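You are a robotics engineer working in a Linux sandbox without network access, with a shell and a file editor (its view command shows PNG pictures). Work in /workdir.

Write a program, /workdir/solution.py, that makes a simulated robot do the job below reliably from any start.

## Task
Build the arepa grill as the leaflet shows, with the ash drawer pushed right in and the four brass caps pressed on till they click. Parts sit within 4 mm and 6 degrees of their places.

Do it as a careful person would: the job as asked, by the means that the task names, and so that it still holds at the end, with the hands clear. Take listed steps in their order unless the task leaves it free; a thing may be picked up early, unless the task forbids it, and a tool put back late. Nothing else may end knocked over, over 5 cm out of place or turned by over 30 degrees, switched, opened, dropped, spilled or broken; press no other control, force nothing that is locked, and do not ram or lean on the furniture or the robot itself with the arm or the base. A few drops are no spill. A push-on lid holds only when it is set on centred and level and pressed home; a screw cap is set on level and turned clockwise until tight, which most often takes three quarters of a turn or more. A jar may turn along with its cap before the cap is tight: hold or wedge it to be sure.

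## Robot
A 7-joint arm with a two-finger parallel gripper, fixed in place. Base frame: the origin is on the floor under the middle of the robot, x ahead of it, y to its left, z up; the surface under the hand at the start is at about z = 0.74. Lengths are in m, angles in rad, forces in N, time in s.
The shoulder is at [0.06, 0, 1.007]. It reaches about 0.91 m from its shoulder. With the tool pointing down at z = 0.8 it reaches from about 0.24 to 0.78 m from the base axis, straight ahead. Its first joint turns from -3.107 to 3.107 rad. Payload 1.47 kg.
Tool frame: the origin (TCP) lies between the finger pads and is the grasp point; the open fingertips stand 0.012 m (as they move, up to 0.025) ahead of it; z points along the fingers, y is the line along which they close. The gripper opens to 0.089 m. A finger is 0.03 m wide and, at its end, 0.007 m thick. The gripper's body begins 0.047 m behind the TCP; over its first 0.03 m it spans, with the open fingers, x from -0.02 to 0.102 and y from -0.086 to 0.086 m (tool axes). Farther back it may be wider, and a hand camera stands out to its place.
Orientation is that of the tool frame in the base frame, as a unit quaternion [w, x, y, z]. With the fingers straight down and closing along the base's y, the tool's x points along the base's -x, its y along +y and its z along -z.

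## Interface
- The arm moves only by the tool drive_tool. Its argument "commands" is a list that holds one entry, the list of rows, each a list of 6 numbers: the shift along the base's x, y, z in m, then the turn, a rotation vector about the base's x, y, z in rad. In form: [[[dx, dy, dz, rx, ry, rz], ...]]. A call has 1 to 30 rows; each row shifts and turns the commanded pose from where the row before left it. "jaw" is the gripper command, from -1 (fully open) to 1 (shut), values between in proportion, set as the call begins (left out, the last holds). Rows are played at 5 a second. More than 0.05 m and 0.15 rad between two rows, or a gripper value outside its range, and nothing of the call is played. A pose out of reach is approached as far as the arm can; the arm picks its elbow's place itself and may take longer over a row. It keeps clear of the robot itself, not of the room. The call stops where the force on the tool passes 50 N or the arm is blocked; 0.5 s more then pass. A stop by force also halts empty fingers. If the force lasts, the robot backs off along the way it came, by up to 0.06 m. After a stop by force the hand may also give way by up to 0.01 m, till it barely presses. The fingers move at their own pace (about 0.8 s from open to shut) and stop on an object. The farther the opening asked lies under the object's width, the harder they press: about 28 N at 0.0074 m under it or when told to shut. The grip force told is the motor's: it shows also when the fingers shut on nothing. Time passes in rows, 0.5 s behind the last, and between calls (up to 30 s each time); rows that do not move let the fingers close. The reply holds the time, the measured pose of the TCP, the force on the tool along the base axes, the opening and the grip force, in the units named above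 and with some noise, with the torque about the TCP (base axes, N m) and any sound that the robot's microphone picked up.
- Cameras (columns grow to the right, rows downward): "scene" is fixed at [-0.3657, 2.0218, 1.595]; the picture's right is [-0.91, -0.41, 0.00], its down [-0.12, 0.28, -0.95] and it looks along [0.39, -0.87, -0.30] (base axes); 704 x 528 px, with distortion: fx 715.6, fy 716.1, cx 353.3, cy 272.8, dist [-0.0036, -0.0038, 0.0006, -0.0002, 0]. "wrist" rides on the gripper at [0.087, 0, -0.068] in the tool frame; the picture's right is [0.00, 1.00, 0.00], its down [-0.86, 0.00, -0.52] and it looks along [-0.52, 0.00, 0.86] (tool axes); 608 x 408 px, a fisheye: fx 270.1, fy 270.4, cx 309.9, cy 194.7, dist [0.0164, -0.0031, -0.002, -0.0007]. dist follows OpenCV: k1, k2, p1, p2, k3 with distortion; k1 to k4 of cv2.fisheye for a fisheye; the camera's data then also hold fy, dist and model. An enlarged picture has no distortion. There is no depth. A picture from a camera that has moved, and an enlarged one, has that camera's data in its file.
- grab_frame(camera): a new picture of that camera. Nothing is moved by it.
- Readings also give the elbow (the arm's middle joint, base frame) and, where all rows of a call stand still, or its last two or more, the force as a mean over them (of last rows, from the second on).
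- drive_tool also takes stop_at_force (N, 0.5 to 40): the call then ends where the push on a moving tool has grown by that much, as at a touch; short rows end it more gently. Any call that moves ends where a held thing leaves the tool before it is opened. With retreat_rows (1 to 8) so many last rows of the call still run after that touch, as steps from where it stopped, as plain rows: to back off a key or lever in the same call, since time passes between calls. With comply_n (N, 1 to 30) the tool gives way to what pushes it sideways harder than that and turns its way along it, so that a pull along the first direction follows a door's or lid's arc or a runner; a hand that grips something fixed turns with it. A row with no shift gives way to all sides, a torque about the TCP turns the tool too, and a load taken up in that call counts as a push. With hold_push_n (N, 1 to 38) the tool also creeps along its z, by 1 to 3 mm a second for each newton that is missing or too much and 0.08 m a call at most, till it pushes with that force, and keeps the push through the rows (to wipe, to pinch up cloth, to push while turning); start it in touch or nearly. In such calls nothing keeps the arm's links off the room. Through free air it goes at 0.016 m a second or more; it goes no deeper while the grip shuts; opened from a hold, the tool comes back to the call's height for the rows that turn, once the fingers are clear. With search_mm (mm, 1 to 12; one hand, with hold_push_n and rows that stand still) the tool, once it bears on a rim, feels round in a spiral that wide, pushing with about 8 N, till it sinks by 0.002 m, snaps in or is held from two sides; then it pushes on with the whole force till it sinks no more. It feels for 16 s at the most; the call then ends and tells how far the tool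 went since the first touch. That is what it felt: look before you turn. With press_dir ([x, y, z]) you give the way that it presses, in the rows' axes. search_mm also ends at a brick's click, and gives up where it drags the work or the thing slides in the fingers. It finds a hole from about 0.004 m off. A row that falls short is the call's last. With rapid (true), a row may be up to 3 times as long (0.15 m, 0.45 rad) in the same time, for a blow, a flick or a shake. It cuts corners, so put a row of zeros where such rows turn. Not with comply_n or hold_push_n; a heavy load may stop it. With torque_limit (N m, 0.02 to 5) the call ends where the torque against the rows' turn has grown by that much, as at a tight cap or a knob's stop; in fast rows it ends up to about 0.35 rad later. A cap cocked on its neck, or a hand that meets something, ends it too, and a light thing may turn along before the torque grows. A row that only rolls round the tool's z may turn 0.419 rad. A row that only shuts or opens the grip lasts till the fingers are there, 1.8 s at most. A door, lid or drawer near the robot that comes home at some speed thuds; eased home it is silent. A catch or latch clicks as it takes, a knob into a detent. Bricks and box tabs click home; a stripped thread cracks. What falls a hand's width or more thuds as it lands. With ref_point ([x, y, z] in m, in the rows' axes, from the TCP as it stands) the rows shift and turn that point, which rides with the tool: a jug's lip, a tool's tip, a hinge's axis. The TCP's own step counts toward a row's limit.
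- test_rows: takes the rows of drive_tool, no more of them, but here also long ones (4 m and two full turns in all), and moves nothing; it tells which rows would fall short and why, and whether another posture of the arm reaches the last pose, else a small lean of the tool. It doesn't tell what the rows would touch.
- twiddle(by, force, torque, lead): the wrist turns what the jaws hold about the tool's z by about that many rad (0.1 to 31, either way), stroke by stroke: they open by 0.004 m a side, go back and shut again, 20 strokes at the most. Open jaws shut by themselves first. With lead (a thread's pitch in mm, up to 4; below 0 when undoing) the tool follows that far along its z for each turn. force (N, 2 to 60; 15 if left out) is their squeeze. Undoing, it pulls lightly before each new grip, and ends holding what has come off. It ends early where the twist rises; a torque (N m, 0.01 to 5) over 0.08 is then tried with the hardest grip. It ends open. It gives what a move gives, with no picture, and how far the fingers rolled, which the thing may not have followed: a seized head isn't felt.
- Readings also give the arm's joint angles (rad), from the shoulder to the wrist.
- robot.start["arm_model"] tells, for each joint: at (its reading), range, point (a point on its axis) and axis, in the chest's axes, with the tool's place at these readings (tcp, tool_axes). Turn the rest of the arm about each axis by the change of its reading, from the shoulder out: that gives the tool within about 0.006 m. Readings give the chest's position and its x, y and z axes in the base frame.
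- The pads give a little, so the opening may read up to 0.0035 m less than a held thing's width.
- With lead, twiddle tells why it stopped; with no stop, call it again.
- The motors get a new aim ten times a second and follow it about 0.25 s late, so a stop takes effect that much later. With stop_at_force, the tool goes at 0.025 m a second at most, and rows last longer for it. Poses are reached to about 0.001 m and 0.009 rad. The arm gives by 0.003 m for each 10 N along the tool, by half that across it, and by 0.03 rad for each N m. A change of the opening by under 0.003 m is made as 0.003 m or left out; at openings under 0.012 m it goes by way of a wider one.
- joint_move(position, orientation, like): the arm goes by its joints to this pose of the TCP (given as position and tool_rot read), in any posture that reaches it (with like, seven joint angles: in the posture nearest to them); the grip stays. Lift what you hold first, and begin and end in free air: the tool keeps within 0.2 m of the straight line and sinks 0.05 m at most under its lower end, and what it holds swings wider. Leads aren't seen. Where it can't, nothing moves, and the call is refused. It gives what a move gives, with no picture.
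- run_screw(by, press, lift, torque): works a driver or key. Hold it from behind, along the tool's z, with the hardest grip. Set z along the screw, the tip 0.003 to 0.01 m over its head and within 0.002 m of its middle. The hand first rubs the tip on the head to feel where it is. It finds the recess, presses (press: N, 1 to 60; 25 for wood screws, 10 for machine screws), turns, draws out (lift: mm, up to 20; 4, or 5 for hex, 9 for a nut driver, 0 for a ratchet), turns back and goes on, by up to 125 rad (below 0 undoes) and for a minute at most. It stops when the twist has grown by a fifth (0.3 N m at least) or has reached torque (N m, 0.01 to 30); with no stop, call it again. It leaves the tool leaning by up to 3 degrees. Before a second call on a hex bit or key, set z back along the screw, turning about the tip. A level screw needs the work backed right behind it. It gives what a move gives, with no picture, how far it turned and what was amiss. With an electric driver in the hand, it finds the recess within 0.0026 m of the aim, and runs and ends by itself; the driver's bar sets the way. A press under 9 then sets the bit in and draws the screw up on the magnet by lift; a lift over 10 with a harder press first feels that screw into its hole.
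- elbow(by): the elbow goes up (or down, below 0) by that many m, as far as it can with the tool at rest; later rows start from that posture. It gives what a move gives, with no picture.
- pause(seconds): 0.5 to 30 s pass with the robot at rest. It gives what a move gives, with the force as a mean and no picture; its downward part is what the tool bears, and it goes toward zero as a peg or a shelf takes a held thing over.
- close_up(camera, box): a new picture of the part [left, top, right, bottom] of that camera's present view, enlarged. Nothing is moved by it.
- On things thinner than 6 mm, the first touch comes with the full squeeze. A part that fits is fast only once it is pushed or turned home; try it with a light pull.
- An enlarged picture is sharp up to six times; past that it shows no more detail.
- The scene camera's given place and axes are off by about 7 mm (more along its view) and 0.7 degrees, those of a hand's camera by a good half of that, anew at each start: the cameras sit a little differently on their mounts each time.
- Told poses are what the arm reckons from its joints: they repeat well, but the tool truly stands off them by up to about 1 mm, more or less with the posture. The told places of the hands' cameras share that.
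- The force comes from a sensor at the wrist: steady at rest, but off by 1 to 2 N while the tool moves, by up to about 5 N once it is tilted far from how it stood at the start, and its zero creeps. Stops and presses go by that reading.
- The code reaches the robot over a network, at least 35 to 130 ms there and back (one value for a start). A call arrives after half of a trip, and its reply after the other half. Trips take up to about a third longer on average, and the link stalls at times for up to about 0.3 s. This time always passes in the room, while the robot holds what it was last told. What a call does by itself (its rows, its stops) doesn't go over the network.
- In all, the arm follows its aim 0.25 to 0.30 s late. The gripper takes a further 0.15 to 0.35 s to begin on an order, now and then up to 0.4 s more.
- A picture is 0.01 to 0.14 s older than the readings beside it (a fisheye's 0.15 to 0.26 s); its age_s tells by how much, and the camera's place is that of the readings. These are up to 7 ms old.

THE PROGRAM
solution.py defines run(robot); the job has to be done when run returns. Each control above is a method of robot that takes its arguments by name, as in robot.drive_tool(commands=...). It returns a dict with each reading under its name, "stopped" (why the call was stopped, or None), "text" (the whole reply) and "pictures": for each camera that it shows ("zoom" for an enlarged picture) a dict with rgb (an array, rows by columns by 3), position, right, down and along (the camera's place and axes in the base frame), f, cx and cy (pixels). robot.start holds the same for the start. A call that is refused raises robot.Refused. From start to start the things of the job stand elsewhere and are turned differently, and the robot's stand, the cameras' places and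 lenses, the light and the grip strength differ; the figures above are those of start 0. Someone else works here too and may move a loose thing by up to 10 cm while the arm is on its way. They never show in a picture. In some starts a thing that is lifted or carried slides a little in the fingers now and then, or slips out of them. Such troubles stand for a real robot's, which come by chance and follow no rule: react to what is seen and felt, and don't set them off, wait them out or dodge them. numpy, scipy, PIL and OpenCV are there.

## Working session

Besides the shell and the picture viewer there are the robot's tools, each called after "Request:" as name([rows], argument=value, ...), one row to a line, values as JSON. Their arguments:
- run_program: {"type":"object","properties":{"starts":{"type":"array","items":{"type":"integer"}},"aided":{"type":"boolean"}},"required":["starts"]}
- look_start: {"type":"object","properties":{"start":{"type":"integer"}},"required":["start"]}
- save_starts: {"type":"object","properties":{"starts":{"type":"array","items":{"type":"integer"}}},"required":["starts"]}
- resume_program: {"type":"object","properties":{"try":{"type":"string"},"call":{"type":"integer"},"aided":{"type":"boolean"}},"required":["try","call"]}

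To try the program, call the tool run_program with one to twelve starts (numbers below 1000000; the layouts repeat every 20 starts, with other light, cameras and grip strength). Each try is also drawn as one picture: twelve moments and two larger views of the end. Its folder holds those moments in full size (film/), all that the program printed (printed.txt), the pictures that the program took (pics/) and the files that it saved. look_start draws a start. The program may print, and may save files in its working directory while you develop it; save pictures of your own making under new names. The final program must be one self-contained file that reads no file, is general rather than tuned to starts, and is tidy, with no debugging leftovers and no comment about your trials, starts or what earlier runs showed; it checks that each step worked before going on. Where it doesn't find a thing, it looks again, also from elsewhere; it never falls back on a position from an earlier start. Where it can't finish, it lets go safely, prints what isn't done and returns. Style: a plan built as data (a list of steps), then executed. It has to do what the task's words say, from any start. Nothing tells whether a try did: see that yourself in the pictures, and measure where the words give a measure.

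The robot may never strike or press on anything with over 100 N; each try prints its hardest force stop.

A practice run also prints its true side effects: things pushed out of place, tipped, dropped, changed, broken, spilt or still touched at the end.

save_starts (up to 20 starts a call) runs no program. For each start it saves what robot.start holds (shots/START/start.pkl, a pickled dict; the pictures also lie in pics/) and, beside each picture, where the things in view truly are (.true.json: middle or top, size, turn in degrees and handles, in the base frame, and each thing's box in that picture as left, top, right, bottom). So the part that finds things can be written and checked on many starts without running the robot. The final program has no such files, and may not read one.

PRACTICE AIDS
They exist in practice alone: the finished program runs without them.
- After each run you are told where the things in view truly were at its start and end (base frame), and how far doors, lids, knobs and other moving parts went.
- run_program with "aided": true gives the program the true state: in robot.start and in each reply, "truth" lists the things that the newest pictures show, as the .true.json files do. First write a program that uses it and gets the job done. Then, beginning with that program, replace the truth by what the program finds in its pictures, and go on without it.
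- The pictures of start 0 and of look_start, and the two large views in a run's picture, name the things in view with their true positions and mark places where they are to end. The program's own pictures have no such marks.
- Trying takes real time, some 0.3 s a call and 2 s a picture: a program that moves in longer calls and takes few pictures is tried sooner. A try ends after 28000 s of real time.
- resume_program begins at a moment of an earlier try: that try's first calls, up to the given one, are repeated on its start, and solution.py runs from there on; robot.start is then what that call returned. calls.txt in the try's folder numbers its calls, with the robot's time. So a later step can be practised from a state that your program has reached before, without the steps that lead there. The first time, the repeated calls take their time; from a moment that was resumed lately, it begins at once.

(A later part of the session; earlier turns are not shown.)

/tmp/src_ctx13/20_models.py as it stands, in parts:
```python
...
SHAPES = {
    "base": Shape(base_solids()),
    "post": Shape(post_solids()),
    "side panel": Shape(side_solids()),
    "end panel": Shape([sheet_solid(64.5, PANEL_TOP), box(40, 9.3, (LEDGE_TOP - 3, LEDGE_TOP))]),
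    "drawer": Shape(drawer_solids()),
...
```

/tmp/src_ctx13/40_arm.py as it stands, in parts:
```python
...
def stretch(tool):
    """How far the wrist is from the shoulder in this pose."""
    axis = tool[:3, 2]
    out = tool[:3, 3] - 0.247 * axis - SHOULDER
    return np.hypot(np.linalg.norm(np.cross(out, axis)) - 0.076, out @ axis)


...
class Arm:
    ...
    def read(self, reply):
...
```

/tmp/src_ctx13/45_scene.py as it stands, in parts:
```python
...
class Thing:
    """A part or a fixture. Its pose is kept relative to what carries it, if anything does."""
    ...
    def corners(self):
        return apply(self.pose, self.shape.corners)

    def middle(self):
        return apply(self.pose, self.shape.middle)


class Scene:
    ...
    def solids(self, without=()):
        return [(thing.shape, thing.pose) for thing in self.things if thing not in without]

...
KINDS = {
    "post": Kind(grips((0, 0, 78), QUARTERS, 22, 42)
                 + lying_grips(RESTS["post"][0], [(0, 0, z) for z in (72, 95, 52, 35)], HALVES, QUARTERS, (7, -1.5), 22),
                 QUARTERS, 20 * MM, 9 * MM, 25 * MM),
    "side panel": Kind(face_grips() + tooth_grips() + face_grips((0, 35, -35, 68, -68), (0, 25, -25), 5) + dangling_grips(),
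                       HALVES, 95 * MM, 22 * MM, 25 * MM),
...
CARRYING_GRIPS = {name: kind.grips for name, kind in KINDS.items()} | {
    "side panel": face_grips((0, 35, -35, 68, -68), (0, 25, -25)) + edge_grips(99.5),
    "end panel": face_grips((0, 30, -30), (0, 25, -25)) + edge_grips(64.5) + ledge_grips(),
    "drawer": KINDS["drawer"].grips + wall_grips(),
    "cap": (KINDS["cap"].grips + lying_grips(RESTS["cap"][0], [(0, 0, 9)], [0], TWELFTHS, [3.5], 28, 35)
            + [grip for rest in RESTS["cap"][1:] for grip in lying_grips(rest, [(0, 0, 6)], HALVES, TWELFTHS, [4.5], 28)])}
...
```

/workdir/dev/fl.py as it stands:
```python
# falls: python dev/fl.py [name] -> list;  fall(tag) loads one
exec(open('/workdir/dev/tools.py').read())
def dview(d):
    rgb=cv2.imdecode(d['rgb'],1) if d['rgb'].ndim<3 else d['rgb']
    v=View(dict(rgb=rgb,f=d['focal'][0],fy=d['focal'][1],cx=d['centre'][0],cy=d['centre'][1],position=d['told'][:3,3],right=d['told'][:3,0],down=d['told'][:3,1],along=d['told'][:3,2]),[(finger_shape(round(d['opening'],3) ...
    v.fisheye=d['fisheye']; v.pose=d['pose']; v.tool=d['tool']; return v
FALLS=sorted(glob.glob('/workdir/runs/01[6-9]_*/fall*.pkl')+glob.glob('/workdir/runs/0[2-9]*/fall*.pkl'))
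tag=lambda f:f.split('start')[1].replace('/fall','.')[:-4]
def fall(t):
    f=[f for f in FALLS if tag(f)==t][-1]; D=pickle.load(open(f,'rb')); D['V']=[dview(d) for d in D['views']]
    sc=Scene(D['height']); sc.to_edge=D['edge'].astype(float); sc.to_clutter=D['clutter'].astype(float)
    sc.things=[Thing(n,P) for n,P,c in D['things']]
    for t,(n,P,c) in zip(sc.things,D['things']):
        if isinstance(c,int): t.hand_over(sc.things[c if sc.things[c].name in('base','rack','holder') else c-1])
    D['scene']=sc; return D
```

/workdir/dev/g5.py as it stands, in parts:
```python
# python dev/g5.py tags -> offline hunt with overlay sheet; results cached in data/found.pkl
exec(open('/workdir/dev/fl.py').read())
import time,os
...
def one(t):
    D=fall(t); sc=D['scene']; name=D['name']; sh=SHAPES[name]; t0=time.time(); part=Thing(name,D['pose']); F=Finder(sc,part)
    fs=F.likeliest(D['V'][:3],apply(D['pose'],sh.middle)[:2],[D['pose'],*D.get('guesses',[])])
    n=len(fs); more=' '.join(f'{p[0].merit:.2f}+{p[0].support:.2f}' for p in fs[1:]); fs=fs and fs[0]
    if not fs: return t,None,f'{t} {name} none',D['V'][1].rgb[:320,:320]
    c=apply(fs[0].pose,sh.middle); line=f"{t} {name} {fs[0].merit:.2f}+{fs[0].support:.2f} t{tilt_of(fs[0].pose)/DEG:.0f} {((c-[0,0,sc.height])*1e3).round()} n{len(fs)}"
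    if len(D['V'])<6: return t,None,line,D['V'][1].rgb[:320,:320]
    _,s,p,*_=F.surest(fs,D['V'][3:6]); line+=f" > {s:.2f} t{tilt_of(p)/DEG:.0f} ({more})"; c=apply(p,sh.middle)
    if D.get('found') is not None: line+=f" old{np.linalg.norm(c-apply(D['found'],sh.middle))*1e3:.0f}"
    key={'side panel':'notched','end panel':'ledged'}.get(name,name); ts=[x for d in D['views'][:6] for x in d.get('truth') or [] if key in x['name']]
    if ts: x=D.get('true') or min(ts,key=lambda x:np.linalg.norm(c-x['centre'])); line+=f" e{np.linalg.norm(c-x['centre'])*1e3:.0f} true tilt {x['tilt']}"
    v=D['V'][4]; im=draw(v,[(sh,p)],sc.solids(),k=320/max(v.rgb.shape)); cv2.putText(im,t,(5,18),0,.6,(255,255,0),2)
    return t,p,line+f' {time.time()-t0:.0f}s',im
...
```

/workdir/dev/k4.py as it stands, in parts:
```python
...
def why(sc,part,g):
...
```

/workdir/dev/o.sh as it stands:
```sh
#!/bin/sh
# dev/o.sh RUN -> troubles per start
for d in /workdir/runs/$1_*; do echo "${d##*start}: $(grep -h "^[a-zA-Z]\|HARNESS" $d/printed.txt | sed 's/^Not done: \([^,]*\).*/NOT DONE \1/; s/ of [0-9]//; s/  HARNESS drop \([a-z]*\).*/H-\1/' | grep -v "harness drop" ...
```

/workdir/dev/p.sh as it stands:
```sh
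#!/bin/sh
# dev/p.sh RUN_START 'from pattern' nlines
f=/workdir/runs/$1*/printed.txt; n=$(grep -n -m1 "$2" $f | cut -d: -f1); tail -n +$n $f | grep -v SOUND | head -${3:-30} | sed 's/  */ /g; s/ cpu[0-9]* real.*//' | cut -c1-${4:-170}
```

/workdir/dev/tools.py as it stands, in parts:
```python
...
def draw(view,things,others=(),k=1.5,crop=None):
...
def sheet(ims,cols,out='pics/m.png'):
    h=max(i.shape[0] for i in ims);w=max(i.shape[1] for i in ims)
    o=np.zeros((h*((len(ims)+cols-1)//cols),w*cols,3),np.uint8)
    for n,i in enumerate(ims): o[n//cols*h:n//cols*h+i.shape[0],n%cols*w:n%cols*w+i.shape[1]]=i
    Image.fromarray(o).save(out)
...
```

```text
                                                                                                                                                                                                                                                                                                                                                                                                                                                                                                                                                                                                                                                                                                                                                                                                                                                                                                                                                                                                                                                                                                                                                                                                                                                                                                                                                                                                                                                                                                                                                                                                                                                                                                                                                                                                     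                                                                                                                                                                                                                                                                                                                                                                                                                                                                                                                                                                                                                                                                                                                                                         END c969 t2202 cpu619 real3427 rss460

start 158: the program ran to its end; ended at 719 s after 368 calls; force stops 0; side effects: none; picture: runs/023_start158/film.png
truly, at the start (base frame, m): grill base middle [0.704, -0.039, 0.757], turned 106.0 degrees; grooved corner post middle [0.535, 0.34, 0.813], turned -90.0 degrees; grooved corner post middle [0.535, 0.286, 0.813], turned -90.0 degrees; grooved corner post middle [0.535, 0.232, 0.813], turned -90.0 degrees; grooved corner post middle [0.535, 0.178, 0.813], turned -90.0 degrees; notched side panel middle [0.789, 0.265, 0.797], turned -90.0 degrees; ledged end panel middle [0.684, 0.265, 0.797], turned -90.0 degrees; notched side panel middle [0.739, 0.265, 0.797], turned -90.0 degrees; ledged end panel middle [0.631, 0.265, 0.797], turned -90.0 degrees; ash drawer middle [0.808, -0.428, 0.749], turned -97.0 degrees; charcoal grate middle [0.699, -0.258, 0.762], turned -1.0 degrees; grill bar middle [0.499, -0.418, 0.765], turned 0.0 degrees; grill bar middle [0.527, -0.418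, 0.765], turned 0.0 degrees; grill bar middle [0.553, -0.418, 0.765], turned 0.0 degrees; grill bar middle [0.581, -0.418, 0.765], turned 0.0 degrees; grill bar middle [0.609, -0.418, 0.765], turned 0.0 degrees
truly, at the end (base frame, m): grill base middle [0.592, -0.037, 0.757], turned -74.0 degrees; grooved corner post middle [0.552, -0.157, 0.815], turned -74.0 degrees; grooved corner post middle [0.496, 0.045, 0.815], turned -74.0 degrees; grooved corner post middle [0.687, -0.12, 0.815], turned -74.0 degrees; grooved corner post middle [0.631, 0.083, 0.815], turned -75.0 degrees; notched side panel middle [0.524, -0.057, 0.821], turned -74.0 degrees; ledged end panel middle [0.619, -0.138, 0.821], turned -165.0 degrees; notched side panel middle [0.659, -0.018, 0.821], turned -75.0 degrees; ledged end panel middle [0.563, 0.064, 0.821], turned -164.0 degrees; ash drawer middle [0.808, -0.428, 0.749], turned -97.0 degrees; charcoal grate middle [0.699, -0.258, 0.762], turned -1.0 degrees; grill bar middle [0.499, -0.418, 0.765], turned 0.0 degrees; grill bar middle [0.527, -0.418, 0.765], turned 0.0 degrees; grill bar middle [0.553, -0.418, 0.765], turned 0.0 degrees; grill bar middle [0.581, -0.418, 0.765], turned 0.0 degrees; grill bar middle [0.609, -0.418, 0.765], turned 0.0 degrees
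                                                                                                                                                                                                                                                                                                                                                                                                                                                                                                                                                                                                                                                                                                                                                                                                                                                                                                                                                                                                                                                                                                                                                                                                                                                                                                                                                                                                                                                                                                                                                                                                                                                                                                                                                                                                                                                                                                                                                                                                                                                                                                                                                                                                                                                                                                                                                                                                                                                                                                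                                                                END c368 t719 cpu77 real1181 rss458
```

```bash
cd /workdir; dev/o.sh 023; echo; wc -l /tmp/g5.txt; awk '{ok=0; for(i=1;i<=NF;i++){ if($i ~ /^old[0-9]/){v=substr($i,4)+0; if(v<=6) ok=1} if($i ~ /^e[0-9]+$/){v=substr($i,2)+0; if(v<=4) ok=1}} if(!ok) print}' /tmp/g5.txt | cut -c1-130
```

```text
140: H-side;4x side panel 2: there is no grip for the side panel;NOT DONE side panel 2; unfolds 5
141: 2x H-side;solution.py:826: RuntimeWarning: Mean of empty slice.;4x side panel 1: there is no grip for the side panel;NOT DONE side panel 1; unfolds 3
142: x HARNESS error 0.008;side panel 2: the side panel did not go down;H-end;4x end panel 2: there is no grip for the end panel;NOT DONE end panel 2; unfolds 4
143: 2x H-side;side panel 2: the side panel was not where it had been;H-end;end panel 1: the arm was stopped on its way;H-end;4x end panel 2: there is no grip for the end panel;NOT DONE end panel 2; unfolds 6
145: x HARNESS error -0.008;side panel 1: the side panel did not go down;x HARNESS error 0.008;side panel 2: the side panel did not go down;x HARNESS error 0.008;end panel 1: the end panel did not go down; unfolds 4
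146: base: the fingers did not close on the part;post 2: the arm was stopped on its way;H-side;x HARNESS error 0.008;side panel 1: the side panel did not go down;side panel 2: the side panel slipped out of the fingers;3x side panel 2: there is no grip for the side panel;2x H-end; unfolds 9
147: x HARNESS error 0.008;side panel 1: the side panel did not go down;H-side;3x side panel 2: the side panel is not seen in the fingers; unfolds 3
149: x HARNESS error -0.008;side panel 1: the side panel did not go down;H-side;H-end; unfolds 3
150: finding the parts: the base was not felt where it was seen;H-side;side panel 1: the side panel slipped out of the fingers;H-side;4x side panel 2: there is no grip for the side panel;NOT DONE side panel 2; unfolds 8
153: x HARNESS error -0.008;side panel 2: the side panel did not go down;side panel 2: the side panel is not seen in its place;H-end; unfolds 5
155: 2x H-side;side panel 2: the side panel did not go down;H-end;end panel 1: the arm was stopped on its way;2x end panel 1: there is no grip for the end panel;end panel 1: the end panel slipped out of the fingers;2x end panel 1: there is no grip for the end panel;NOT DONE end panel 1; unfolds 5
158: 2x H-side;H-end;x HARNESS error -0.008;end panel 2: the end panel did not go down; unfolds 3

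64 /tmp/g5.txt
66.0325 post 0.20+0.68 t0 [427. 130.  74.] n10 > 0.66 t0 (0.26+0.31) old328 e167 true tilt 0 32s
66.0400 post 0.15+0.51 t90 [ 658. -126.   14.] n8 > 0.43 t90 (0.15+0.51) old13 e180 true tilt 0 28s
66.0423 post 0.18+0.49 t88 [ 652. -149.   15.] n9 > 0.40 t90 (0.24+0.34) old33 e220 true tilt 0 25s
66.0439 post 0.16+0.49 t90 [ 654. -146.    9.] n5 > 0.40 t90 (0.25+0.32) old34 e221 true tilt 0 25s
66.0460 post 0.18+0.55 t90 [ 650. -112.   13.] n13 > 0.44 t90 (0.14+0.48) old14 e192 true tilt 0 30s
69.0550 bar 0.32+0.43 t0 [ 612. -234.    8.] n10 > 0.53 t0 () old242 e218 true tilt 16 8s
multiprocessing.pool.RemoteTraceback: 
"""
Traceback (most recent call last):
  File "/workdir/dev/g5.py", line 7, in one
    fs=F.likeliest(D['V'][:3],apply(D['pose'],sh.middle)[:2],[D['pose'],*D.get('guesses',[])])
  File "<string>", line 207, in likeliest
  File "<string>", line 95, in __init__
IndexError: list index out of range
"""

The above exception was the direct cause of the following exception:

Traceback (most recent call last):
  File "/workdir/dev/g5.py", line 21, in <module>
    for t,p,line,im in P.imap(one,sys.argv[1:]): print(line,flush=True); C[t]=p; ims.append(im)
                       ~~~~~~^^^^^^^^^^^^^^^^^^
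IndexError: list index out of range
```

```bash
cd /workdir && sed -i "s/^    D=fall(t); sc=D\['scene'\]; name=D\['name'\]; sh=SHAPES\[name\]; t0/    D=fall(t)\n    if len(D['V'])<3: return t,None,t+' no views e0',np.zeros((320,320,3),np.uint8)\n    sc=D['scene']; name=D['name']; sh=SHAPES[name]; t0/" dev/g5.py
T=$(ls runs/01[789]*/fall*.pkl runs/020*/fall*.pkl | sed 's/.*_start//; s/\/fall/./; s/.pkl//' | grep -v '^106.0[3-6]' | tail -n +44 | tr '\n' ' '); (OMP_NUM_THREADS=1 python dev/g5.py $T > /tmp/g5b.txt 2>&1 &)
cat > dev/q.sh <<'E'
#!/bin/sh
# dev/q.sh RUN_START [from line pattern] [n] -> condensed recovery story
f=/workdir/runs/$1*/printed.txt; n=$(grep -n -m1 "${2:-HARNESS}" $f | cut -d: -f1)
tail -n +$n $f | grep -v "SOUND\|^  s[0-9]\|views 3\|^  elbow\|unfold\|harness drop\|vs truth\|^ *END\|^    c[0-9]* t.*touch" | sed 's/  */ /g; s/ cpu[0-9]* real.*//; s/ |.*//; s/HUNT.*\(c[0-9]*\) t.*/H\1/; s/views [0-9]*://; s/\(side\|end\) panel/P/g; s/ stretch.*//; s/ caution.*//; s/\.[0-9]\([] ]\)/\1/g' | head -${3:-40} | tr '\n' ';' | cut -c1-${4:-2600}; echo
E
chmod +x dev/q.sh; for s in 140 141 142; do echo "## $s"; dev/q.sh 023_start$s 'HARNESS drop' 48; done
```

```text
## 140
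 HARNESS drop P row 4/16 at [634 243 120]; Hc194;  0.60 [636 278 32] t75;== P 2 of 2 c207 t379; shove P c207; Hc214;  0.64* [636 278 32] t75; shove P c227; Hc237;  0.73* [636 278 32] t75; shove P c250; Hc260;  0.72* [636 278 32] t74; shove P c273; Hc283;  0.72* [636 278 32] t74; shove P c296; Hc304;  0.71* [636 278 33] t74;P 2 of 2: there is no grip for the P;== P 2 of 2 c317 t657; shove P c317; Hc325;  0.69* [636 278 33] t75; shove P c338; Hc346;  0.68* [636 278 33] t74; shove P c361; Hc370;  0.69* [636 278 32] t75; shove P c383; Hc391;  0.66* [636 278 33] t75; shove P c404; Hc414;  0.72* [636 278 32] t74;P 2 of 2: there is no grip for the P;== P 2 of 2 c427 t943; shove P c427; Hc434;  0.68* [636 278 32] t74; shove P c447; Hc457;  0.68* [636 278 33] t75; shove P c472; Hc479;  0.70* [636 278 33] t74; shove P c492;

## 141
 HARNESS drop P row 10/37 at [675 140 204]; Hc165;  0.70 [669 183 52] t27;== P 1 of 2 c178 t337; take P [738 215 749] cost 0 lean 25 w 3; HARNESS drop P row 11/39 at [715 150 168]; Hc190;solution.py:826: RuntimeWarning: Mean of empty slice.; one, other = values[:, self.one_side].mean(axis=1), values[:, ~self.one_side].mean(axis=1);
numpy/_core/_methods.py:136: RuntimeWarning: invalid value encountered in divide; ret = um.true_divide(;  0.81 [770 178 23] t102;== P 1 of 2 c203 t390; shove P c203; Hc210;  0.85* [770 177 23] t98; shove P c223; Hc233;  0.92* [770 177 23] t97; shove P c246; Hc254;  0.89* [770 177 23] t97; shove P c267; Hc277;  0.87* [770 177 23] t96; shove P c290; Hc299;  0.87* [770 177 23] t97;P 1 of 2: there is no grip for the P;== P 1 of 2 c312 t684; shove P c312; Hc319;  0.87* [770 177 23] t97; shove P c332; Hc339;  0.92* [770 177 23] t97; shove P c352; Hc362;  0.86* [770 177 24] t97; shove P c375; Hc382;  0.86* [770 177 23] t96; shove P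 c395; Hc403;  0.79 [769 176 23] t105;P 1 of 2: there is no grip for the P;== P 1 of 2 c416 t983; shove P c416;

## 142
 HARNESS drop P row 14/19 at [590 -119 205]; Hc246;  0.73 [565 -85 22] t88;== P 2 of 2 c259 t521; shift P tilt 88 to [303 -71 754] tilt 97 drop 0 lean 20>21 cpu59; take P [523 -61 760] cost 6 lean 20 w 3; c269 t558 at [337 -61 820] F[0 -0 -3] w4 None {'heard': 'thud'} ; new keys {'heard': 'thud'}; let go at [-80 -256 24] F[0 -0 -3] w4.0; Hc272;  0.71 [352 -70 17] t101; shift P tilt 101 to [303 -71 754] tilt 97 drop 0 lean 12>7 cpu83; take P [305 -70 766] cost 6 lean 12 w 3; let go at [-79 -257 25] F[-0 0 -0] w4.0; Hc301;  0.85* [351 -68 17] t100; shift P tilt 100 to [303 -72 754] tilt 97 drop 0 lean 11>7 cpu110; take P [304 -69 765] cost 6 lean 11 w 3; let go at [-79 -258 25] F[-0 -0 -3] w4.0; Hc327;  0.79* [350 -69 16] t99; shift P tilt 99 to [303 -73 754] tilt 97 drop 0 lean 10>7 cpu137; take P [303 -70 763] cost 6 lean 10 w 3; let go at [-78 -257 24] F[0 0 -1] w4.0; Hc352;  0.75* [353 -69 18] t102; shift P tilt 103 to [303 -73 754] tilt 97 drop 0 lean 14>7 cpu163; take P [306 -71 768] cost 6 lean 14 w 3; let go at [-78 -257 24] F[0 0 0] w4.0; Hc377;  0.84* [352 -69 17] t103;P 2 of 2: there is no grip for the P;== P 2 of 2 c390 t869; shift P tilt 103 to [304 -74 754] tilt 97 drop 0 lean 13>7 cpu188; take P [305 -72 767] cost 6 lean 13 w 3; let go at [-77 -257 24] F[0 -0 -3] w4.0; Hc402;  0.80* [352 -69 18] t103; shift P tilt 103 to [304 -74 754] tilt 97 drop 0 lean 13>7 cpu215; take P [306 -72 768] cost 6 lean 13 w 3; let go at [-78 -258 25] F[0 -0 -2] w4.0; Hc428;  0.81* [350 -69 17] t103; shift P tilt 103 to [304 -75 754] tilt 97 drop 0 lean 13>7 cpu239; take P [304 -73 768] cost 6 lean 13 w 3; let go at [-76 -257 24] F[0 -0 -3] w4.0; Hc454;  0.87*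 [352 -69 18] t103;
```

```bash
cd /workdir && ls runs/023_start140/film | head -20; python - <<'E'
import cv2,glob,numpy as np
ims=[]
for s in (140,141,142,143,150,155):
    fs=sorted(glob.glob(f'/workdir/runs/023_start{s}/film/*'))
    print(s,fs[-1],cv2.imread(fs[-1]).shape)
E
```

```text
00_0s.png
01_50s.png
02_96s.png
03_154s.png
04_243s.png
05_337s.png
06_524s.png
07_692s.png
08_855s.png
09_1072s.png
10_1258s.png
11_1521s.png
140 /workdir/runs/023_start140/film/11_1521s.png (400, 640, 3)
141 /workdir/runs/023_start141/film/11_1077s.png (400, 640, 3)
142 /workdir/runs/023_start142/film/11_1904s.png (400, 640, 3)
143 /workdir/runs/023_start143/film/11_2069s.png (400, 640, 3)
150 /workdir/runs/023_start150/film/11_2038s.png (400, 640, 3)
155 /workdir/runs/023_start155/film/11_2203s.png (400, 640, 3)
```

```bash
cd /workdir && cat > dev/lastfall.py <<'E'
# python dev/lastfall.py RUN starts -> close view of the last hunt of each, with the find drawn
exec(open('/workdir/dev/fl.py').read())
ims=[]
for s in sys.argv[2:]:
    t=s if '.' in s else [tag(f) for f in FALLS if f'/{sys.argv[1]}_start{s}/' in f][-1]; D=fall(t); v=D['V'][min(4,len(D['V'])-1)]
    im=draw(v,[(SHAPES[D['name']],D['found'])] if D['found'] is not None else [],D['scene'].solids(),k=440/max(v.rgb.shape)); cv2.putText(im,t,(5,18),0,.6,(255,255,0),2); ims.append(im)
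sheet(ims,3)
E
python dev/lastfall.py 023 140 141 142 143 150 155; for s in 143 150 155; do echo "## $s"; dev/q.sh 023_start$s "$( [ $s = 143 ] && echo '== end panel 2' || ( [ $s = 150 ] && echo '== side panel 2' || echo '== end panel 1'))" 34 1900; done
```

```text
## 143
== P 2 of 2 c374 t756; take P [584 266 749] cost 0 lean 0 w 3; HARNESS drop P row 14/20 at [589 -33 203]; Hc386;  0.54 [535 -0 48] t83;== P 2 of 2 c399 t807; shove P c399; Hc405;  0.62* [535 -0 48] t82; shove P c420; Hc427;  0.66* [535 0 48] t82; shove P c440; Hc448;  0.66* [535 0 48] t82; shove P c461; Hc469;  0.60* [535 0 48] t82; shove P c482; Hc490;  0.59* [535 0 48] t82;P 2 of 2: there is no grip for the P;== P 2 of 2 c503 t1126; shove P c503; Hc509;  0.67* [535 0 48] t82; shove P c522; Hc528;  0.65* [535 0 48] t82; shove P c541; Hc546;  0.63* [535 -0 48] t82; shove P c559; Hc566;

## 150
== P 2 of 2 c287 t552; take P [687 365 749] cost 0 lean 25 w 3; c295 t569 at [532 128 987] F[0 -0 -1] w7 None {'heard': 'thud'} ; HARNESS drop P row 13/17 at [532 129 204]; Hc297;  0.68 [524 88 66] t3;== P 2 of 2 c312 t602; shift P tilt 177 to [483 -556 740] tilt 90 drop 85 lean 26>35 cpu75; take P [521 88 852] cost 8 lean 26 w 3; let go at [594 7 82] F[0 0 -6] w2.9; Hc325;  0.95 [488 -503 1] t90; shove P c340; Hc349;  0.96 [512 -509 1] t90; shove P c362; Hc369;  0.95* [526 -513 1] t90; shove P c382; Hc390;  0.95* [540 -517 1] t90; shove P c403; Hc410;  0.94 [546 -518 1] t90;P 2 of 2: there is no grip for the P;== P 2 of 2 c423 t954; shove P c423; Hc430;  0.97* [549 -518 1] t90; shove P c443; Hc453;  0.95 [556 -518 1] t90; shove P c466; Hc473;

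## 155
== P 1 of 2 c322 t608; take P [631 365 749] cost 0 lean 0 w 3; HARNESS drop P row 0/25 at [631 366 95]; Hc332;  0.78 [628 362 57] t3;== P 1 of 2 c345 t652; take P [630 362 750] cost 0 lean 3 w 3; c357 t678 at [621 273 950] F[-0 -0 -0] w0 stopped in row 12: the held thing left the tool; the commanded pose is now the measured one {'heard': 'thud'} ; new keys {'heard': 'thud'};P 1 of 2: the arm was stopped on its way; Hc358;  0.74 [617 164 63] t107;== P 1 of 2 c371 t704; shift P tilt 107 to [834 33 753] tilt 97 drop 0 lean 17>36 cpu110; take P [645 199 816] cost 7 lean 17 w 3; let go at [-28 245 13] F[0 -0 -1] w4.0; Hc385;  0.89 [790 50 8] t97; shift P tilt 97 to [834 33 753] tilt 97 drop 0 lean 21>21 cpu132; take P [833 33 753] cost 6 lean 21 w 3; let go at [-28 245 12] F[0 0 -1] w4.0; Hc412;  0.85 [790 50 8] t97; shift P tilt 97 to [834 34 753] tilt 97 drop 0 lean 21>21 cpu156; take P [833 33 753] cost 6 lean 21 w 3; let go at [-29 245 12] F[-0 -0 -2] w4.0; Hc439;  0.85* [789 50 8] t97; shift P tilt 97 to [834 34 753] tilt 97 drop 0 lean 21>21 cpu179; take P [833 33 753] cost 6 lean 21 w 3; let go at [-29 246 13] F[-0 -0 -2] w4.0; Hc464;  0.85* [790 50 7] t97; shift P tilt 97 to [834 34 753] tilt 97 drop 0 lean 21>21 cpu203;
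```

View /workdir/pics/m.png

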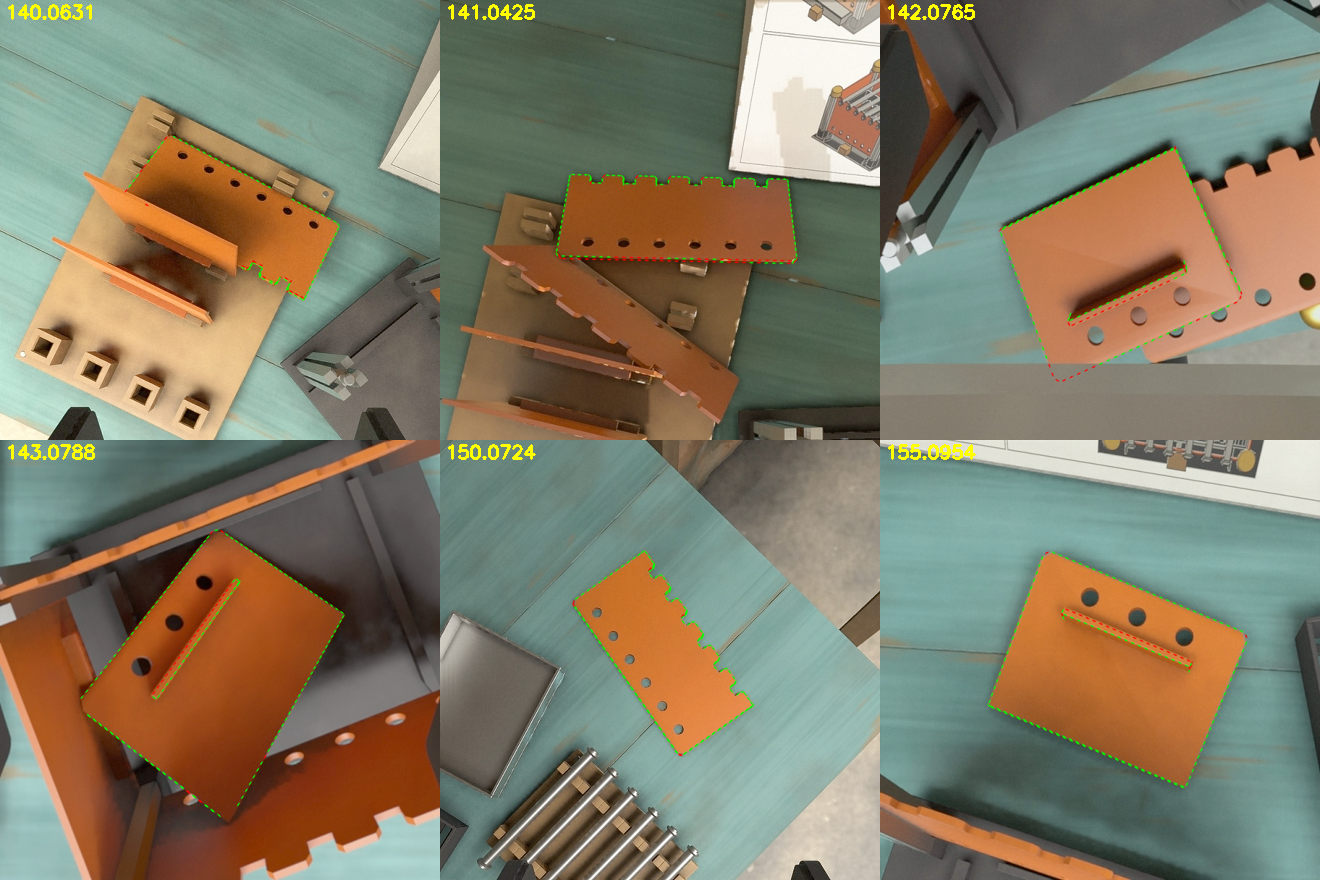

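```bash
cd /workdir && dev/p.sh 023_start142 '== side panel 2' 26 190; echo; dev/p.sh 023_start147 'HARNESS drop' 40 190 | grep -v views; dev/p.sh 023_start153 'HARNESS error' 22 190
```

```text
== side panel 2 of 2 c186 t371
 take side panel [638.5 215.0 750.3] cost 0.0 lean 0 w 3 stretch 0.547 roll -70
 s48 c188 side panel sup 0.83/137 d[-0.5 -1.9 -0.2][-1.5 0.1 -0.1] vs truth [0.2 -0.4 0.1] yaw -0.2 tilt 1
 HARNESS error 0.008
 s49 c196 side panel (held) sup 0.80/109 d[0.5 -0.9 -1.7][-0.1 0.3 0.1] vs truth [0.4 -1.5 2.2] yaw 0.1 tilt 0 slid [-0.9 -0.9 0.4]
 s50 c196 base sup 0.70>0.70/591 d[-0.2 0.2 0.0][0.0 0.0 -0.0] vs truth [0.2 -0.4 4.3] yaw -0.6 tilt 0
 c199 t400 at [503.0 -90.9 962.8] F[0.1 -0.3 -4.0] w2.7 touch 
side panel 2 of 2: the side panel did not go down
 square up c200
 c204 t411 at [410.7 -130.0 826.8] F[0.0 -0.4 -3.5] w2.7 touch 
== side panel 2 of 2 c208 t417
 s51 c210 side panel (held) sup 0.82/103 d[0.5 -1.2 -1.7][-0.1 0.2 0.1] vs truth [0.8 -0.6 1.6] yaw -0.6 tilt 1 slid [-0.2 -0.6 -0.1]
 s52 c210 base sup 0.70>0.70/584 d[-0.2 0.3 0.0][0.0 0.0 -0.0] vs truth [0.4 -0.2 4.3] yaw -0.6 tilt 0
 c213 t429 at [505.6 -98.3 860.9] F[-0.5 -0.9 -2.7] w2.7 touch 
 let go at [-0.1 -68.7 35.6] F[-0.5 -0.9 -2.7] w2.7
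 s53 c217 side panel sup 0.88/180 d[-0.5 0.3 -0.3][0.0 0.0 0.1] vs truth [0.1 -0.3 0.0] yaw -0.5 tilt 0
== end panel 1 of 2 c217 t434
 take end panel [481.5 215.2 750.3] cost 0.0 lean 0 w 3 stretch 0.405 roll -63
 s54 c219 end panel sup 0.81/218 d[-1.0 0.6 0.8][0.8 0.3 -0.2] vs truth [0.6 -0.6 1.1] yaw -0.3 tilt 1
 s55 c227 end panel (held) sup 0.92/99 d[0.6 0.1 -1.0][0.4 -0.2 0.1] vs truth [0.8 0.6 1.9] yaw -0.3 tilt 0 slid [-0.5 0.1 0.9]
 s56 c227 base sup 0.75/567 d[-0.5 -0.5 0.0][0.0 0.0 0.1] vs truth [-0.1 0.2 4.3] yaw -0.5 tilt 0
 c232 t468 at [543.3 21.2 861.6] F[0.8 -0.5 -2.8] w2.7 touch 
 let go at [-105.6 -0.8 35.6] F[0.8 -0.5 -2.8] w2.7
 s57 c236 end panel sup 0.89/165 d[-0.9 1.3 0.5][0.6 -0.7 0.4] vs truth [0.3 0.8 0.8] yaw -0.1 tilt 0
== end panel 2 of 2 c236 t474
 take end panel [535.0 215.1 750.3] cost 0.0 lean 0 w 3 stretch 0.452 roll -66

 HARNESS drop side panel row 10/39 at [639 88 94]
side panel 2 of 2: harness drop
 HUNT side panel c206 t388 from [639 88 834]
 vs truth [-1.1 -1.2 -0.3] tilt 80
== side panel 2 of 2 c219 t413
 shove side panel c219 caution 1.00
 c225 t434 at [665.3 112.8 795.9] F[0.4 -0.5 1.5] w0.0 touch 
 HUNT side panel c228 t444 from [708 253 771]
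 vs truth [-0.9 0.1 -0.6] tilt 74
 take side panel [683.2 119.4 757.6] cost 10.0 lean 18 w 19 stretch 0.591 roll 33
 s48 c244 side panel sup 0.94/194 d[0.6 -0.4 0.1][-0.0 -0.0 0.0] vs truth [-0.3 -0.4 -0.5] yaw 0.0 tilt 74
 s49 c252 side panel (held) sup 0.37>0.36>0.37>0.36/180 UNSEEN d[-3.7 -0.4 2.1][0.3 1.7 -0.0] vs truth [-0.5 -8.6 11.4] yaw 6.4 tilt 19 slid [7.9 -10.0 7.4]
 swing: tilt 21 tool lean 18 w19.5
side panel 2 of 2: the side panel is not seen in the fingers
== side panel 2 of 2 c252 t495
 s50 c254 side panel (held) sup 0.37>0.40>0.40>0.41/160 UNSEEN d[-4.1 -0.1 -6.2][1.2 6.3 0.2] vs truth [10.0 -7.9 16.1] yaw 10.5 tilt 12 slid [9.9 -9.5 7.3]
side panel 2 of 2: the side panel is not seen in the fingers
== side panel 2 of 2 c254 t500
 s51 c256 side panel (held) sup 0.38>0.39>0.43>0.43/158 UNSEEN d[-7.6 0.1 -4.3][1.2 7.5 0.1] vs truth [7.4 -8.4 13.7] yaw 11.1 tilt 12 slid [10.2 -9.6 6.6]
side panel 2 of 2: the side panel is not seen in the fingers
 c258 t508 at [389.8 -72.3 853.4] F[-0.2 0.0 0.4] w19.2 touch 
 let go at [-1.5 -135.0 5.9] F[-0.2 0.0 0.4] w19.2
 HUNT side panel c260 t512 from [416 -128 788]
 vs truth [-0.8 0.1 1.3] tilt 90
== side panel 2 of 2 c273 t536
 take side panel [414.2 -129.9 742.3] cost 7.0 lean 0 w 19 stretch 0.210 roll -29
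 s52 c276 side panel sup 0.94/205 d[0.2 -0.6 -1.3][-0.0 -0.0 -0.1] vs truth [-0.6 -0.5 -0.0] yaw 0.2 tilt 90
 s53 c284 side panel (held) sup 0.77/228 d[0.0 0.0 0.0][0.0 -0.0 -0.0] vs truth [-0.8 -0.1 0.0] yaw 0.1 tilt 15 slid [-1.2 0.1 -0.5]
 swing: tilt 14 tool lean 0 w18.9
 s54 c286 side panel (held) sup 0.63>0.62>0.82/256 d[1.1 -0.1 0.1][0.0 -2.7 0.1] vs truth [-1.0 0.1 -0.2] yaw -0.4 tilt 2 slid [-3.0 0.3 -0.0]
 s55 c286 base sup 0.89/481 d[0.2 0.2 0.0][0.0 0.0 0.1] vs truth [-1.0 -0.5 3.7] yaw 0.4 tilt 0
 c290 t575 at [493.1 -123.2 887.3] F[-0.1 -0.1 -2.1] w18.9 touch 
 let go at [1.4 -68.2 34.0] F[-0.1 -0.1 -2.1] w18.9
 s56 c294 side panel sup 0.87/221 d[0.6 -1.0 0.0][-0.6 -0.1 0.3] vs truth [-1.0 -0.7 -0.3] yaw -0.3 tilt 0
 HARNESS error -0.008
 s65 c257 side panel (held) sup 0.52>0.46>0.81/229 d[6.0 -0.3 -0.2][0.6 -2.4 0.1] vs truth [-0.0 0.6 -0.4] yaw -0.7 tilt 2 slid [3.0 -0.3 1.2]
 s66 c257 base sup 0.72>0.72/806 d[-0.0 -0.2 0.0][0.0 0.0 -0.1] vs truth [0.1 1.3 4.1] yaw -0.9 tilt 0
 c260 t489 at [505.9 -51.3 978.0] F[-0.6 -0.1 -3.8] w19.1 touch 
side panel 2 of 2: the side panel did not go down
== side panel 2 of 2 c261 t490
 s67 c263 side panel (held) sup 0.42>0.44>0.41>0.62/120 d[4.1 -0.1 -4.3][0.8 -15.2 -1.2] vs truth [-7.9 -13.1 2.4] yaw 0.8 tilt 5 slid [2.1 -4.1 1.5]
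 s68 c263 base sup 0.71>0.71/847 d[0.5 -0.5 0.0][0.0 0.0 0.1] vs truth [-0.3 0.8 4.1] yaw -0.7 tilt 0
 let go at [1.2 -70.5 26.5] F[-0.1 -0.3 -3.5] w19.1
 s69 c272 side panel sup 0.57>0.61/226 d[4.3 -5.4 -0.1][-3.2 0.2 -5.6] vs truth [-2.5 -1.9 14.0] yaw -0.4 tilt 3
 s70 c275 base sup 0.64>0.64/1072 d[0.0 0.2 0.0][0.0 0.0 0.0] vs truth [-0.2 1.0 4.1] yaw -0.7 tilt 0
side panel 2 of 2: the side panel is not seen in its place
 HUNT side panel c275 t516 from [526 -49 821]
 views 3: 0.66 [528 -45 68] t178 | 0.52 [528 -45 69] t2 | 0.36* [527 -48 80] t3
 views 6: 0.66 [527 -46 68] t178 | 0.62 [527 -46 68] t2 | 0.49 [527 -47 75] t2
 vs truth [-0.6 1.2 0.8] tilt 3
== side panel 2 of 2 c287 t538
 shift side panel tilt 178 to [504 520 742] tilt 90 drop 85 lean 2>25 cpu59
 take side panel [525.6 -45.9 854.7] cost 8.0 lean 2 w 3 stretch 0.394 roll 72
 s71 c290 side panel sup 0.61>0.61/151 d[-0.0 3.0 -1.7][-0.0 0.0 -0.2] vs truth [-0.6 4.2 -0.9] yaw -0.5 tilt 3
 let go at [-545.7 145.8 83.5] F[-0.4 0.0 -2.6] w2.6
 HUNT side panel c300 t579 from [550 530 742]
```

```bash
cd /workdir && cat dev/k4.py; cat dev/k3.py; ls runs/023_start155/fall* runs/023_start150/fall* | sed 's/.*start//' | tr '\n' ' '; grep -A2 "shove side" runs/023_start150/printed.txt | grep "^    c" | head -6; grep -A3 "shove side" runs/023_start140/printed.txt | grep "^    c" | head -6;  grep -A3 "shove end" runs/023_start143/printed.txt | grep "^    c" | head -4
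```

```text
# python dev/k4.py tags -> why grips fail
exec(open('/workdir/dev/fl.py').read())
C=pickle.load(open('/workdir/data/found.pkl','rb'))
def why(sc,part,g):
    t=part.pose@g.entry
    if not handy(t,-9,MOST_ASKEW[part.name]): return None
    out=[]
    if wrist_bend(t)<WELL_BENT: out.append(f'bend{wrist_bend(t)/DEG:.0f}')
    if not all(within_reach(p) for p in (t,t@BACK_OFF,shift(z=.025)@t)): out.append(f'reach{stretch(t):.2f}/{wrist_roll(t)/DEG:.0f}')
    pts,need=(np.concatenate(x) for x in zip(*[arm_points(t@shift(z=-b*MM),g.opening) for b in (0,28,58)]))
    r={'bench':(pts[:,2]-sc.height-need).min()}
    for o in sc.things:
        l=apply(inv(o.pose),pts); n=np.flatnonzero(o.shape.beside(l,.02))
        if len(n): k='self' if o is part else o.name; r[k]=min(r.get(k,1),(o.shape.distance(l[n])-need[n]).min())
    r['clutter']=(np.maximum(values_at(sc.to_clutter,pts)-.01,pts[:,2]-sc.height-values_at(sc.clutter_heights(),pts))-need).min()
    bad={k:v for k,v in r.items() if v<=0}
    return -sum(bad.values())*1e3+15*len(out),f"w{g.width*1e3:.0f} at {(apply(g.entry,[0,0,fingertip(g.width)])*1e3).round()} lean {180-tilt_of(t)/DEG:.0f} "+' '.join(out+[f'{k}{v*1e3:.1f}' for k,v in bad.items()])
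for t in sys.argv[1:]:
    D=fall(t); sc=D['scene']; part=Thing(D['name'],C[t]); sc.things.append(part); print(t,part.name,(part.middle()*1e3).round())
    rs=sorted(filter(None,(why(sc,part,g) for g in KINDS[part.name].grips+CARRYING_GRIPS[part.name])))
    for r in list(dict.fromkeys(rs))[:5]: print('   ',r[1])
# python dev/k3.py tags -> what the planner would do with the found parts (data/found.pkl)
exec(open('/workdir/dev/fl.py').read())
import time
C=pickle.load(open('/workdir/data/found.pkl','rb'))
def desc(g,P,name):
    t=P@g.entry; return f"cost {g.cost:.1f} w{g.width*1e3:.0f} at {(apply(g.entry,[0,0,fingertip(g.width)])*1e3).round()} lean {180-tilt_of(t)/DEG:.0f} roll {np.arcsin(t[2,1])/DEG:.0f} bend {wrist_bend(t)/DEG:.0f}"
for t in sys.argv[1:]:
    D=fall(t); sc=D['scene']; name=D['name']; P=C[t]; t0=time.time()
    if P is None: continue
    part=Thing(name,P); sc.things.append(part); base=sc.named('base')[0]
    seat=[s.arguments[1] for s in PLAN if s.arguments and s.arguments[0]==name]
    seat=[s for s in seat if not any(apart(base.pose@s,o.pose)[0]<.005 for o in sc.named(name) if o is not part)][0]
    goals=[base.pose@seat@turn(z=a*DEG) for a in KINDS[name].turns]; bend=-15*DEG if name in PANELS else WELL_BENT; kf=working_area([base.pose])[1]
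    for k in range(4):
        c=choose_grip(sc,part,KINDS[name].grips,goals,bend=bend)
        if c: print(t,name,'tilt',round(tilt_of(part.pose)/DEG),'DIRECT',desc(c[0],part.pose,name),f'> lean {180-tilt_of(c[1]@c[0].pose)/DEG:.0f} bend {wrist_bend(c[1]@c[0].pose)/DEG:.0f}',f'{time.time()-t0:.0f}s',flush=True); break
        m=first_move(sc,part,kf,lambda spot:choose_grip(sc,part,KINDS[name].grips,goals,spot,bend))
        if m: print(t,name,'MOVE',desc(m.grip,part.pose,name),'to',(apply(m.spot,part.shape.middle)*1e3).round(),'release tilt',round(tilt_of(m.release)/DEG),f'{time.time()-t0:.0f}s',flush=True); part.pose=m.spot; continue
        s=next(shoves(sc,part),None)
        sc.caution=max(sc.caution-1/3,0)
        if s is None: print(t,name,'STUCK',f'{time.time()-t0:.0f}s'); continue
        d=s[1]; print(t,name,'SHOVE',(d*1e3).round(),f'{time.time()-t0:.0f}s',flush=True); part.pose=shift(*d*(1-.012*(not lies_flat(part))/np.linalg.norm(d)))@part.pose
150/fall0231.pkl 150/fall0255.pkl 150/fall0297.pkl 150/fall0325.pkl 150/fall0349.pkl 150/fall0369.pkl 150/fall0390.pkl 150/fall0410.pkl 150/fall0430.pkl 150/fall0453.pkl 150/fall0473.pkl 150/fall0493.pkl 150/fall0513.pkl 150/fall0534.pkl 150/fall0555.pkl 150/fall0575.pkl 150/fall0597.pkl 150/fall0617.pkl 150/fall0639.pkl 150/fall0662.pkl 150/fall0683.pkl 150/fall0703.pkl 150/fall0724.pkl 155/fall0215.pkl 155/fall0244.pkl 155/fall0286.pkl 155/fall0332.pkl 155/fall0358.pkl 155/fall0385.pkl 155/fall0412.pkl 155/fall0439.pkl 155/fall0464.pkl 155/fall0490.pkl 155/fall0515.pkl 155/fall0540.pkl 155/fall0566.pkl 155/fall0592.pkl 155/fall0619.pkl 155/fall0644.pkl 155/fall0671.pkl 155/fall0694.pkl 155/fall0721.pkl 155/fall0748.pkl 155/fall0775.pkl 155/fall0801.pkl 155/fall0826.pkl 155/fall0851.pkl 155/fall0877.pkl 155/fall0902.pkl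 155/fall0928.pkl 155/fall0954.pkl     c346 t709 at [487.4 -507.8 766.6] F[0.3 -0.3 -0.5] w0.0 touch  
    c366 t780 at [511.5 -514.2 766.3] F[0.1 -0.1 -0.2] w0.0 touch  
    c387 t853 at [514.6 -515.5 770.5] F[-0.3 0.4 -1.5] w0.0 touch  
    c407 t924 at [528.0 -522.6 770.5] F[0.3 0.6 -1.8] w0.0 touch  
    c427 t995 at [534.5 -522.6 770.5] F[0.3 0.7 -1.7] w0.0 touch  
    c450 t1070 at [538.3 -523.8 770.7] F[-0.1 0.7 -1.5] w0.0 touch  
    c211 t399 at [634.4 269.0 804.0] F[-0.2 0.5 1.5] w0.0 touch  
    c234 t455 at [634.9 269.0 804.0] F[0.3 0.7 1.1] w0.0 touch  
    c257 t512 at [634.3 268.5 804.2] F[0.5 0.5 1.1] w0.0 touch  
    c280 t570 at [634.8 268.8 803.9] F[0.1 0.7 1.4] w0.0 touch  
    c301 t625 at [635.1 268.8 804.1] F[0.3 0.7 1.3] w0.0 touch  
    c322 t680 at [635.5 267.5 803.7] F[0.0 0.3 2.0] w0.0 touch  
```

```bash
cd /workdir && cat > dev/k6.py <<'E'
# python dev/k6.py tags -> for the run's own finds: which grips can take, and why goals fail
exec(open('/workdir/dev/k4.py').read().split('for t in sys.argv')[0])
for t in sys.argv[1:]:
    D=fall(t); sc=D['scene']; name=D['name']; part=Thing(name,D['found']); sc.things.append(part); print(t,name,(part.middle()*1e3).round(),'low',(part.corners()[:,2].min()-sc.height).round(4))
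    for G in (KINDS[name].grips,CARRYING_GRIPS[name]):
        rs=sorted(filter(None,(why(sc,part,g) for g in G)))
        print('   ',' | '.join(r[1] for r in list(dict.fromkeys(rs))[:3]))
E
python dev/k6.py 155.0385 155.0412 150.0325 142.0301 140.0194 141.0190 143.0386; grep -n "^--34[4-8]" -A12 runs/023_start150/texts.txt | grep -i "^[0-9]*.--\|position\|force:\|stopped" | cut -c1-200
```

```text
155.0385 end panel [790.  50. 748.] low 0.0004
    w80 at [ 0. 11. 18.] lean 42 bend-1 side panel-5.9 | w80 at [-0. 11. 18.] lean 42 bend-1 bench-1.0 base-3.7 side panel-6.5 | w80 at [ 0. 13. 20.] lean 52 bend-17 post-4.0 side panel-7.5
    w3 at [ 0.  8. 30.] lean 21  | w3 at [ 0. 11. 30.] lean 36  | w3 at [ 0. 14. 30.] lean 48 
155.0412 end panel [790.  50. 747.] low 0.0002
    w80 at [ 0. 11. 18.] lean 42 bend-1 side panel-6.0 | w80 at [ 0. 13. 20.] lean 52 bend-17 post-3.6 side panel-7.3 | w80 at [-0. 11. 18.] lean 42 bend-1 bench-1.1 base-3.9 side panel-6.5
    w3 at [ 0.  8. 30.] lean 21  | w3 at [ 0. 11. 30.] lean 36  | w3 at [ 0. 14. 30.] lean 48 
150.0325 side panel [ 488. -503.  740.] low -0.0007
    w19 at [  0.  -1. 101.] lean 0 bench-0.3 | w19 at [ -0.  -1. 101.] lean 0 bench-0.3 | w19 at [-30.  -1. 101.] lean 0 bench-0.3
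    
142.0301 end panel [351. -68. 757.] low 0.0019
    w80 at [-0. 11. 18.] lean 45 side panel-6.3 | w80 at [ 0. 11. 18.] lean 45 reach0.39/171 side panel-6.1 | w80 at [ 0. 13. 20.] lean 55 reach0.44/171 post-8.6 side panel-6.4
    w3 at [ 0.  3. 30.] lean 11  | w3 at [ 0.  8. 30.] lean 18  | w3 at [ 0.  8. 30.] lean 27 
140.0194 side panel [636. 278. 772.] low 0.0169
    w19 at [ 60.  -1. 101.] lean 15 end panel-3.3 | w19 at [ 60.  -1. 101.] lean 15 end panel-3.5 | w19 at [ -0.  -1. 101.] lean 15 end panel-3.5
    
141.0190 side panel [770. 178. 763.] low 0.0007
    w19 at [  0.   5. 100.] lean 11 reach0.68/-149 | w19 at [ 30.   5. 100.] lean 11 reach0.70/-147 | w19 at [ 30.   5. 100.] lean 11 reach0.70/33
    
143.0386 end panel [535.  -0. 788.] low 0.0114
    w80 at [ 0. 11. 18.] lean 37 side panel-2.3 | w80 at [ 0. 13. 20.] lean 45 side panel-6.2 | w80 at [-0. 11. 18.] lean 37 side panel-6.4
    w3 at [22. 11. 30.] lean 11 side panel-5.9 | w3 at [-22.   3.  30.] lean 28 side panel-6.4 | w3 at [22.  8. 30.] lean 10 side panel-6.4
3598:--344 drive_tool {}
3600-position: [0.4874, -0.5083, 0.8276]
3602-wrist_force: [0.4, -0.2, -0.5]
3603-mean force: [0.56, -0.2, -0.38]
3606-finger_force: 22.6
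3610-chest position: [0.0001, 0.0002, 1.007]
3612:--345 drive_tool {'stop_at_force': 8}
3614-position: [0.4874, -0.5077, 0.7682]
3616-wrist_force: [0.2, -0.1, -0.6]
3619-finger_force: 22.6
3623-chest position: [0.0001, 0.0002, 1.007]
3625:--346 drive_tool {'stop_at_force': 4}
3627-position: [0.4874, -0.5078, 0.7666]
3629-wrist_force: [0.3, -0.3, -0.5]
3632-finger_force: 21.5
3636-chest position: [0.0001, 0.0002, 1.007]
3639:--347 drive_tool {'stop_at_force': 20}
3641-position: [0.4875, -0.5079, 0.7666]
3643-wrist_force: [-1.1, 1.6, 3.8]
3646-finger_force: 21.8
3650-chest position: [-0.0, 0.0003, 1.007]
3652:--348 drive_tool {'stop_at_force': 15}
3654-position: [0.5242, -0.519, 0.7663]
3656-wrist_force: [-2.7, 0.7, 4.6]
3659-finger_force: 22.2
3663-chest position: [-0.0, 0.0003, 1.007]
```

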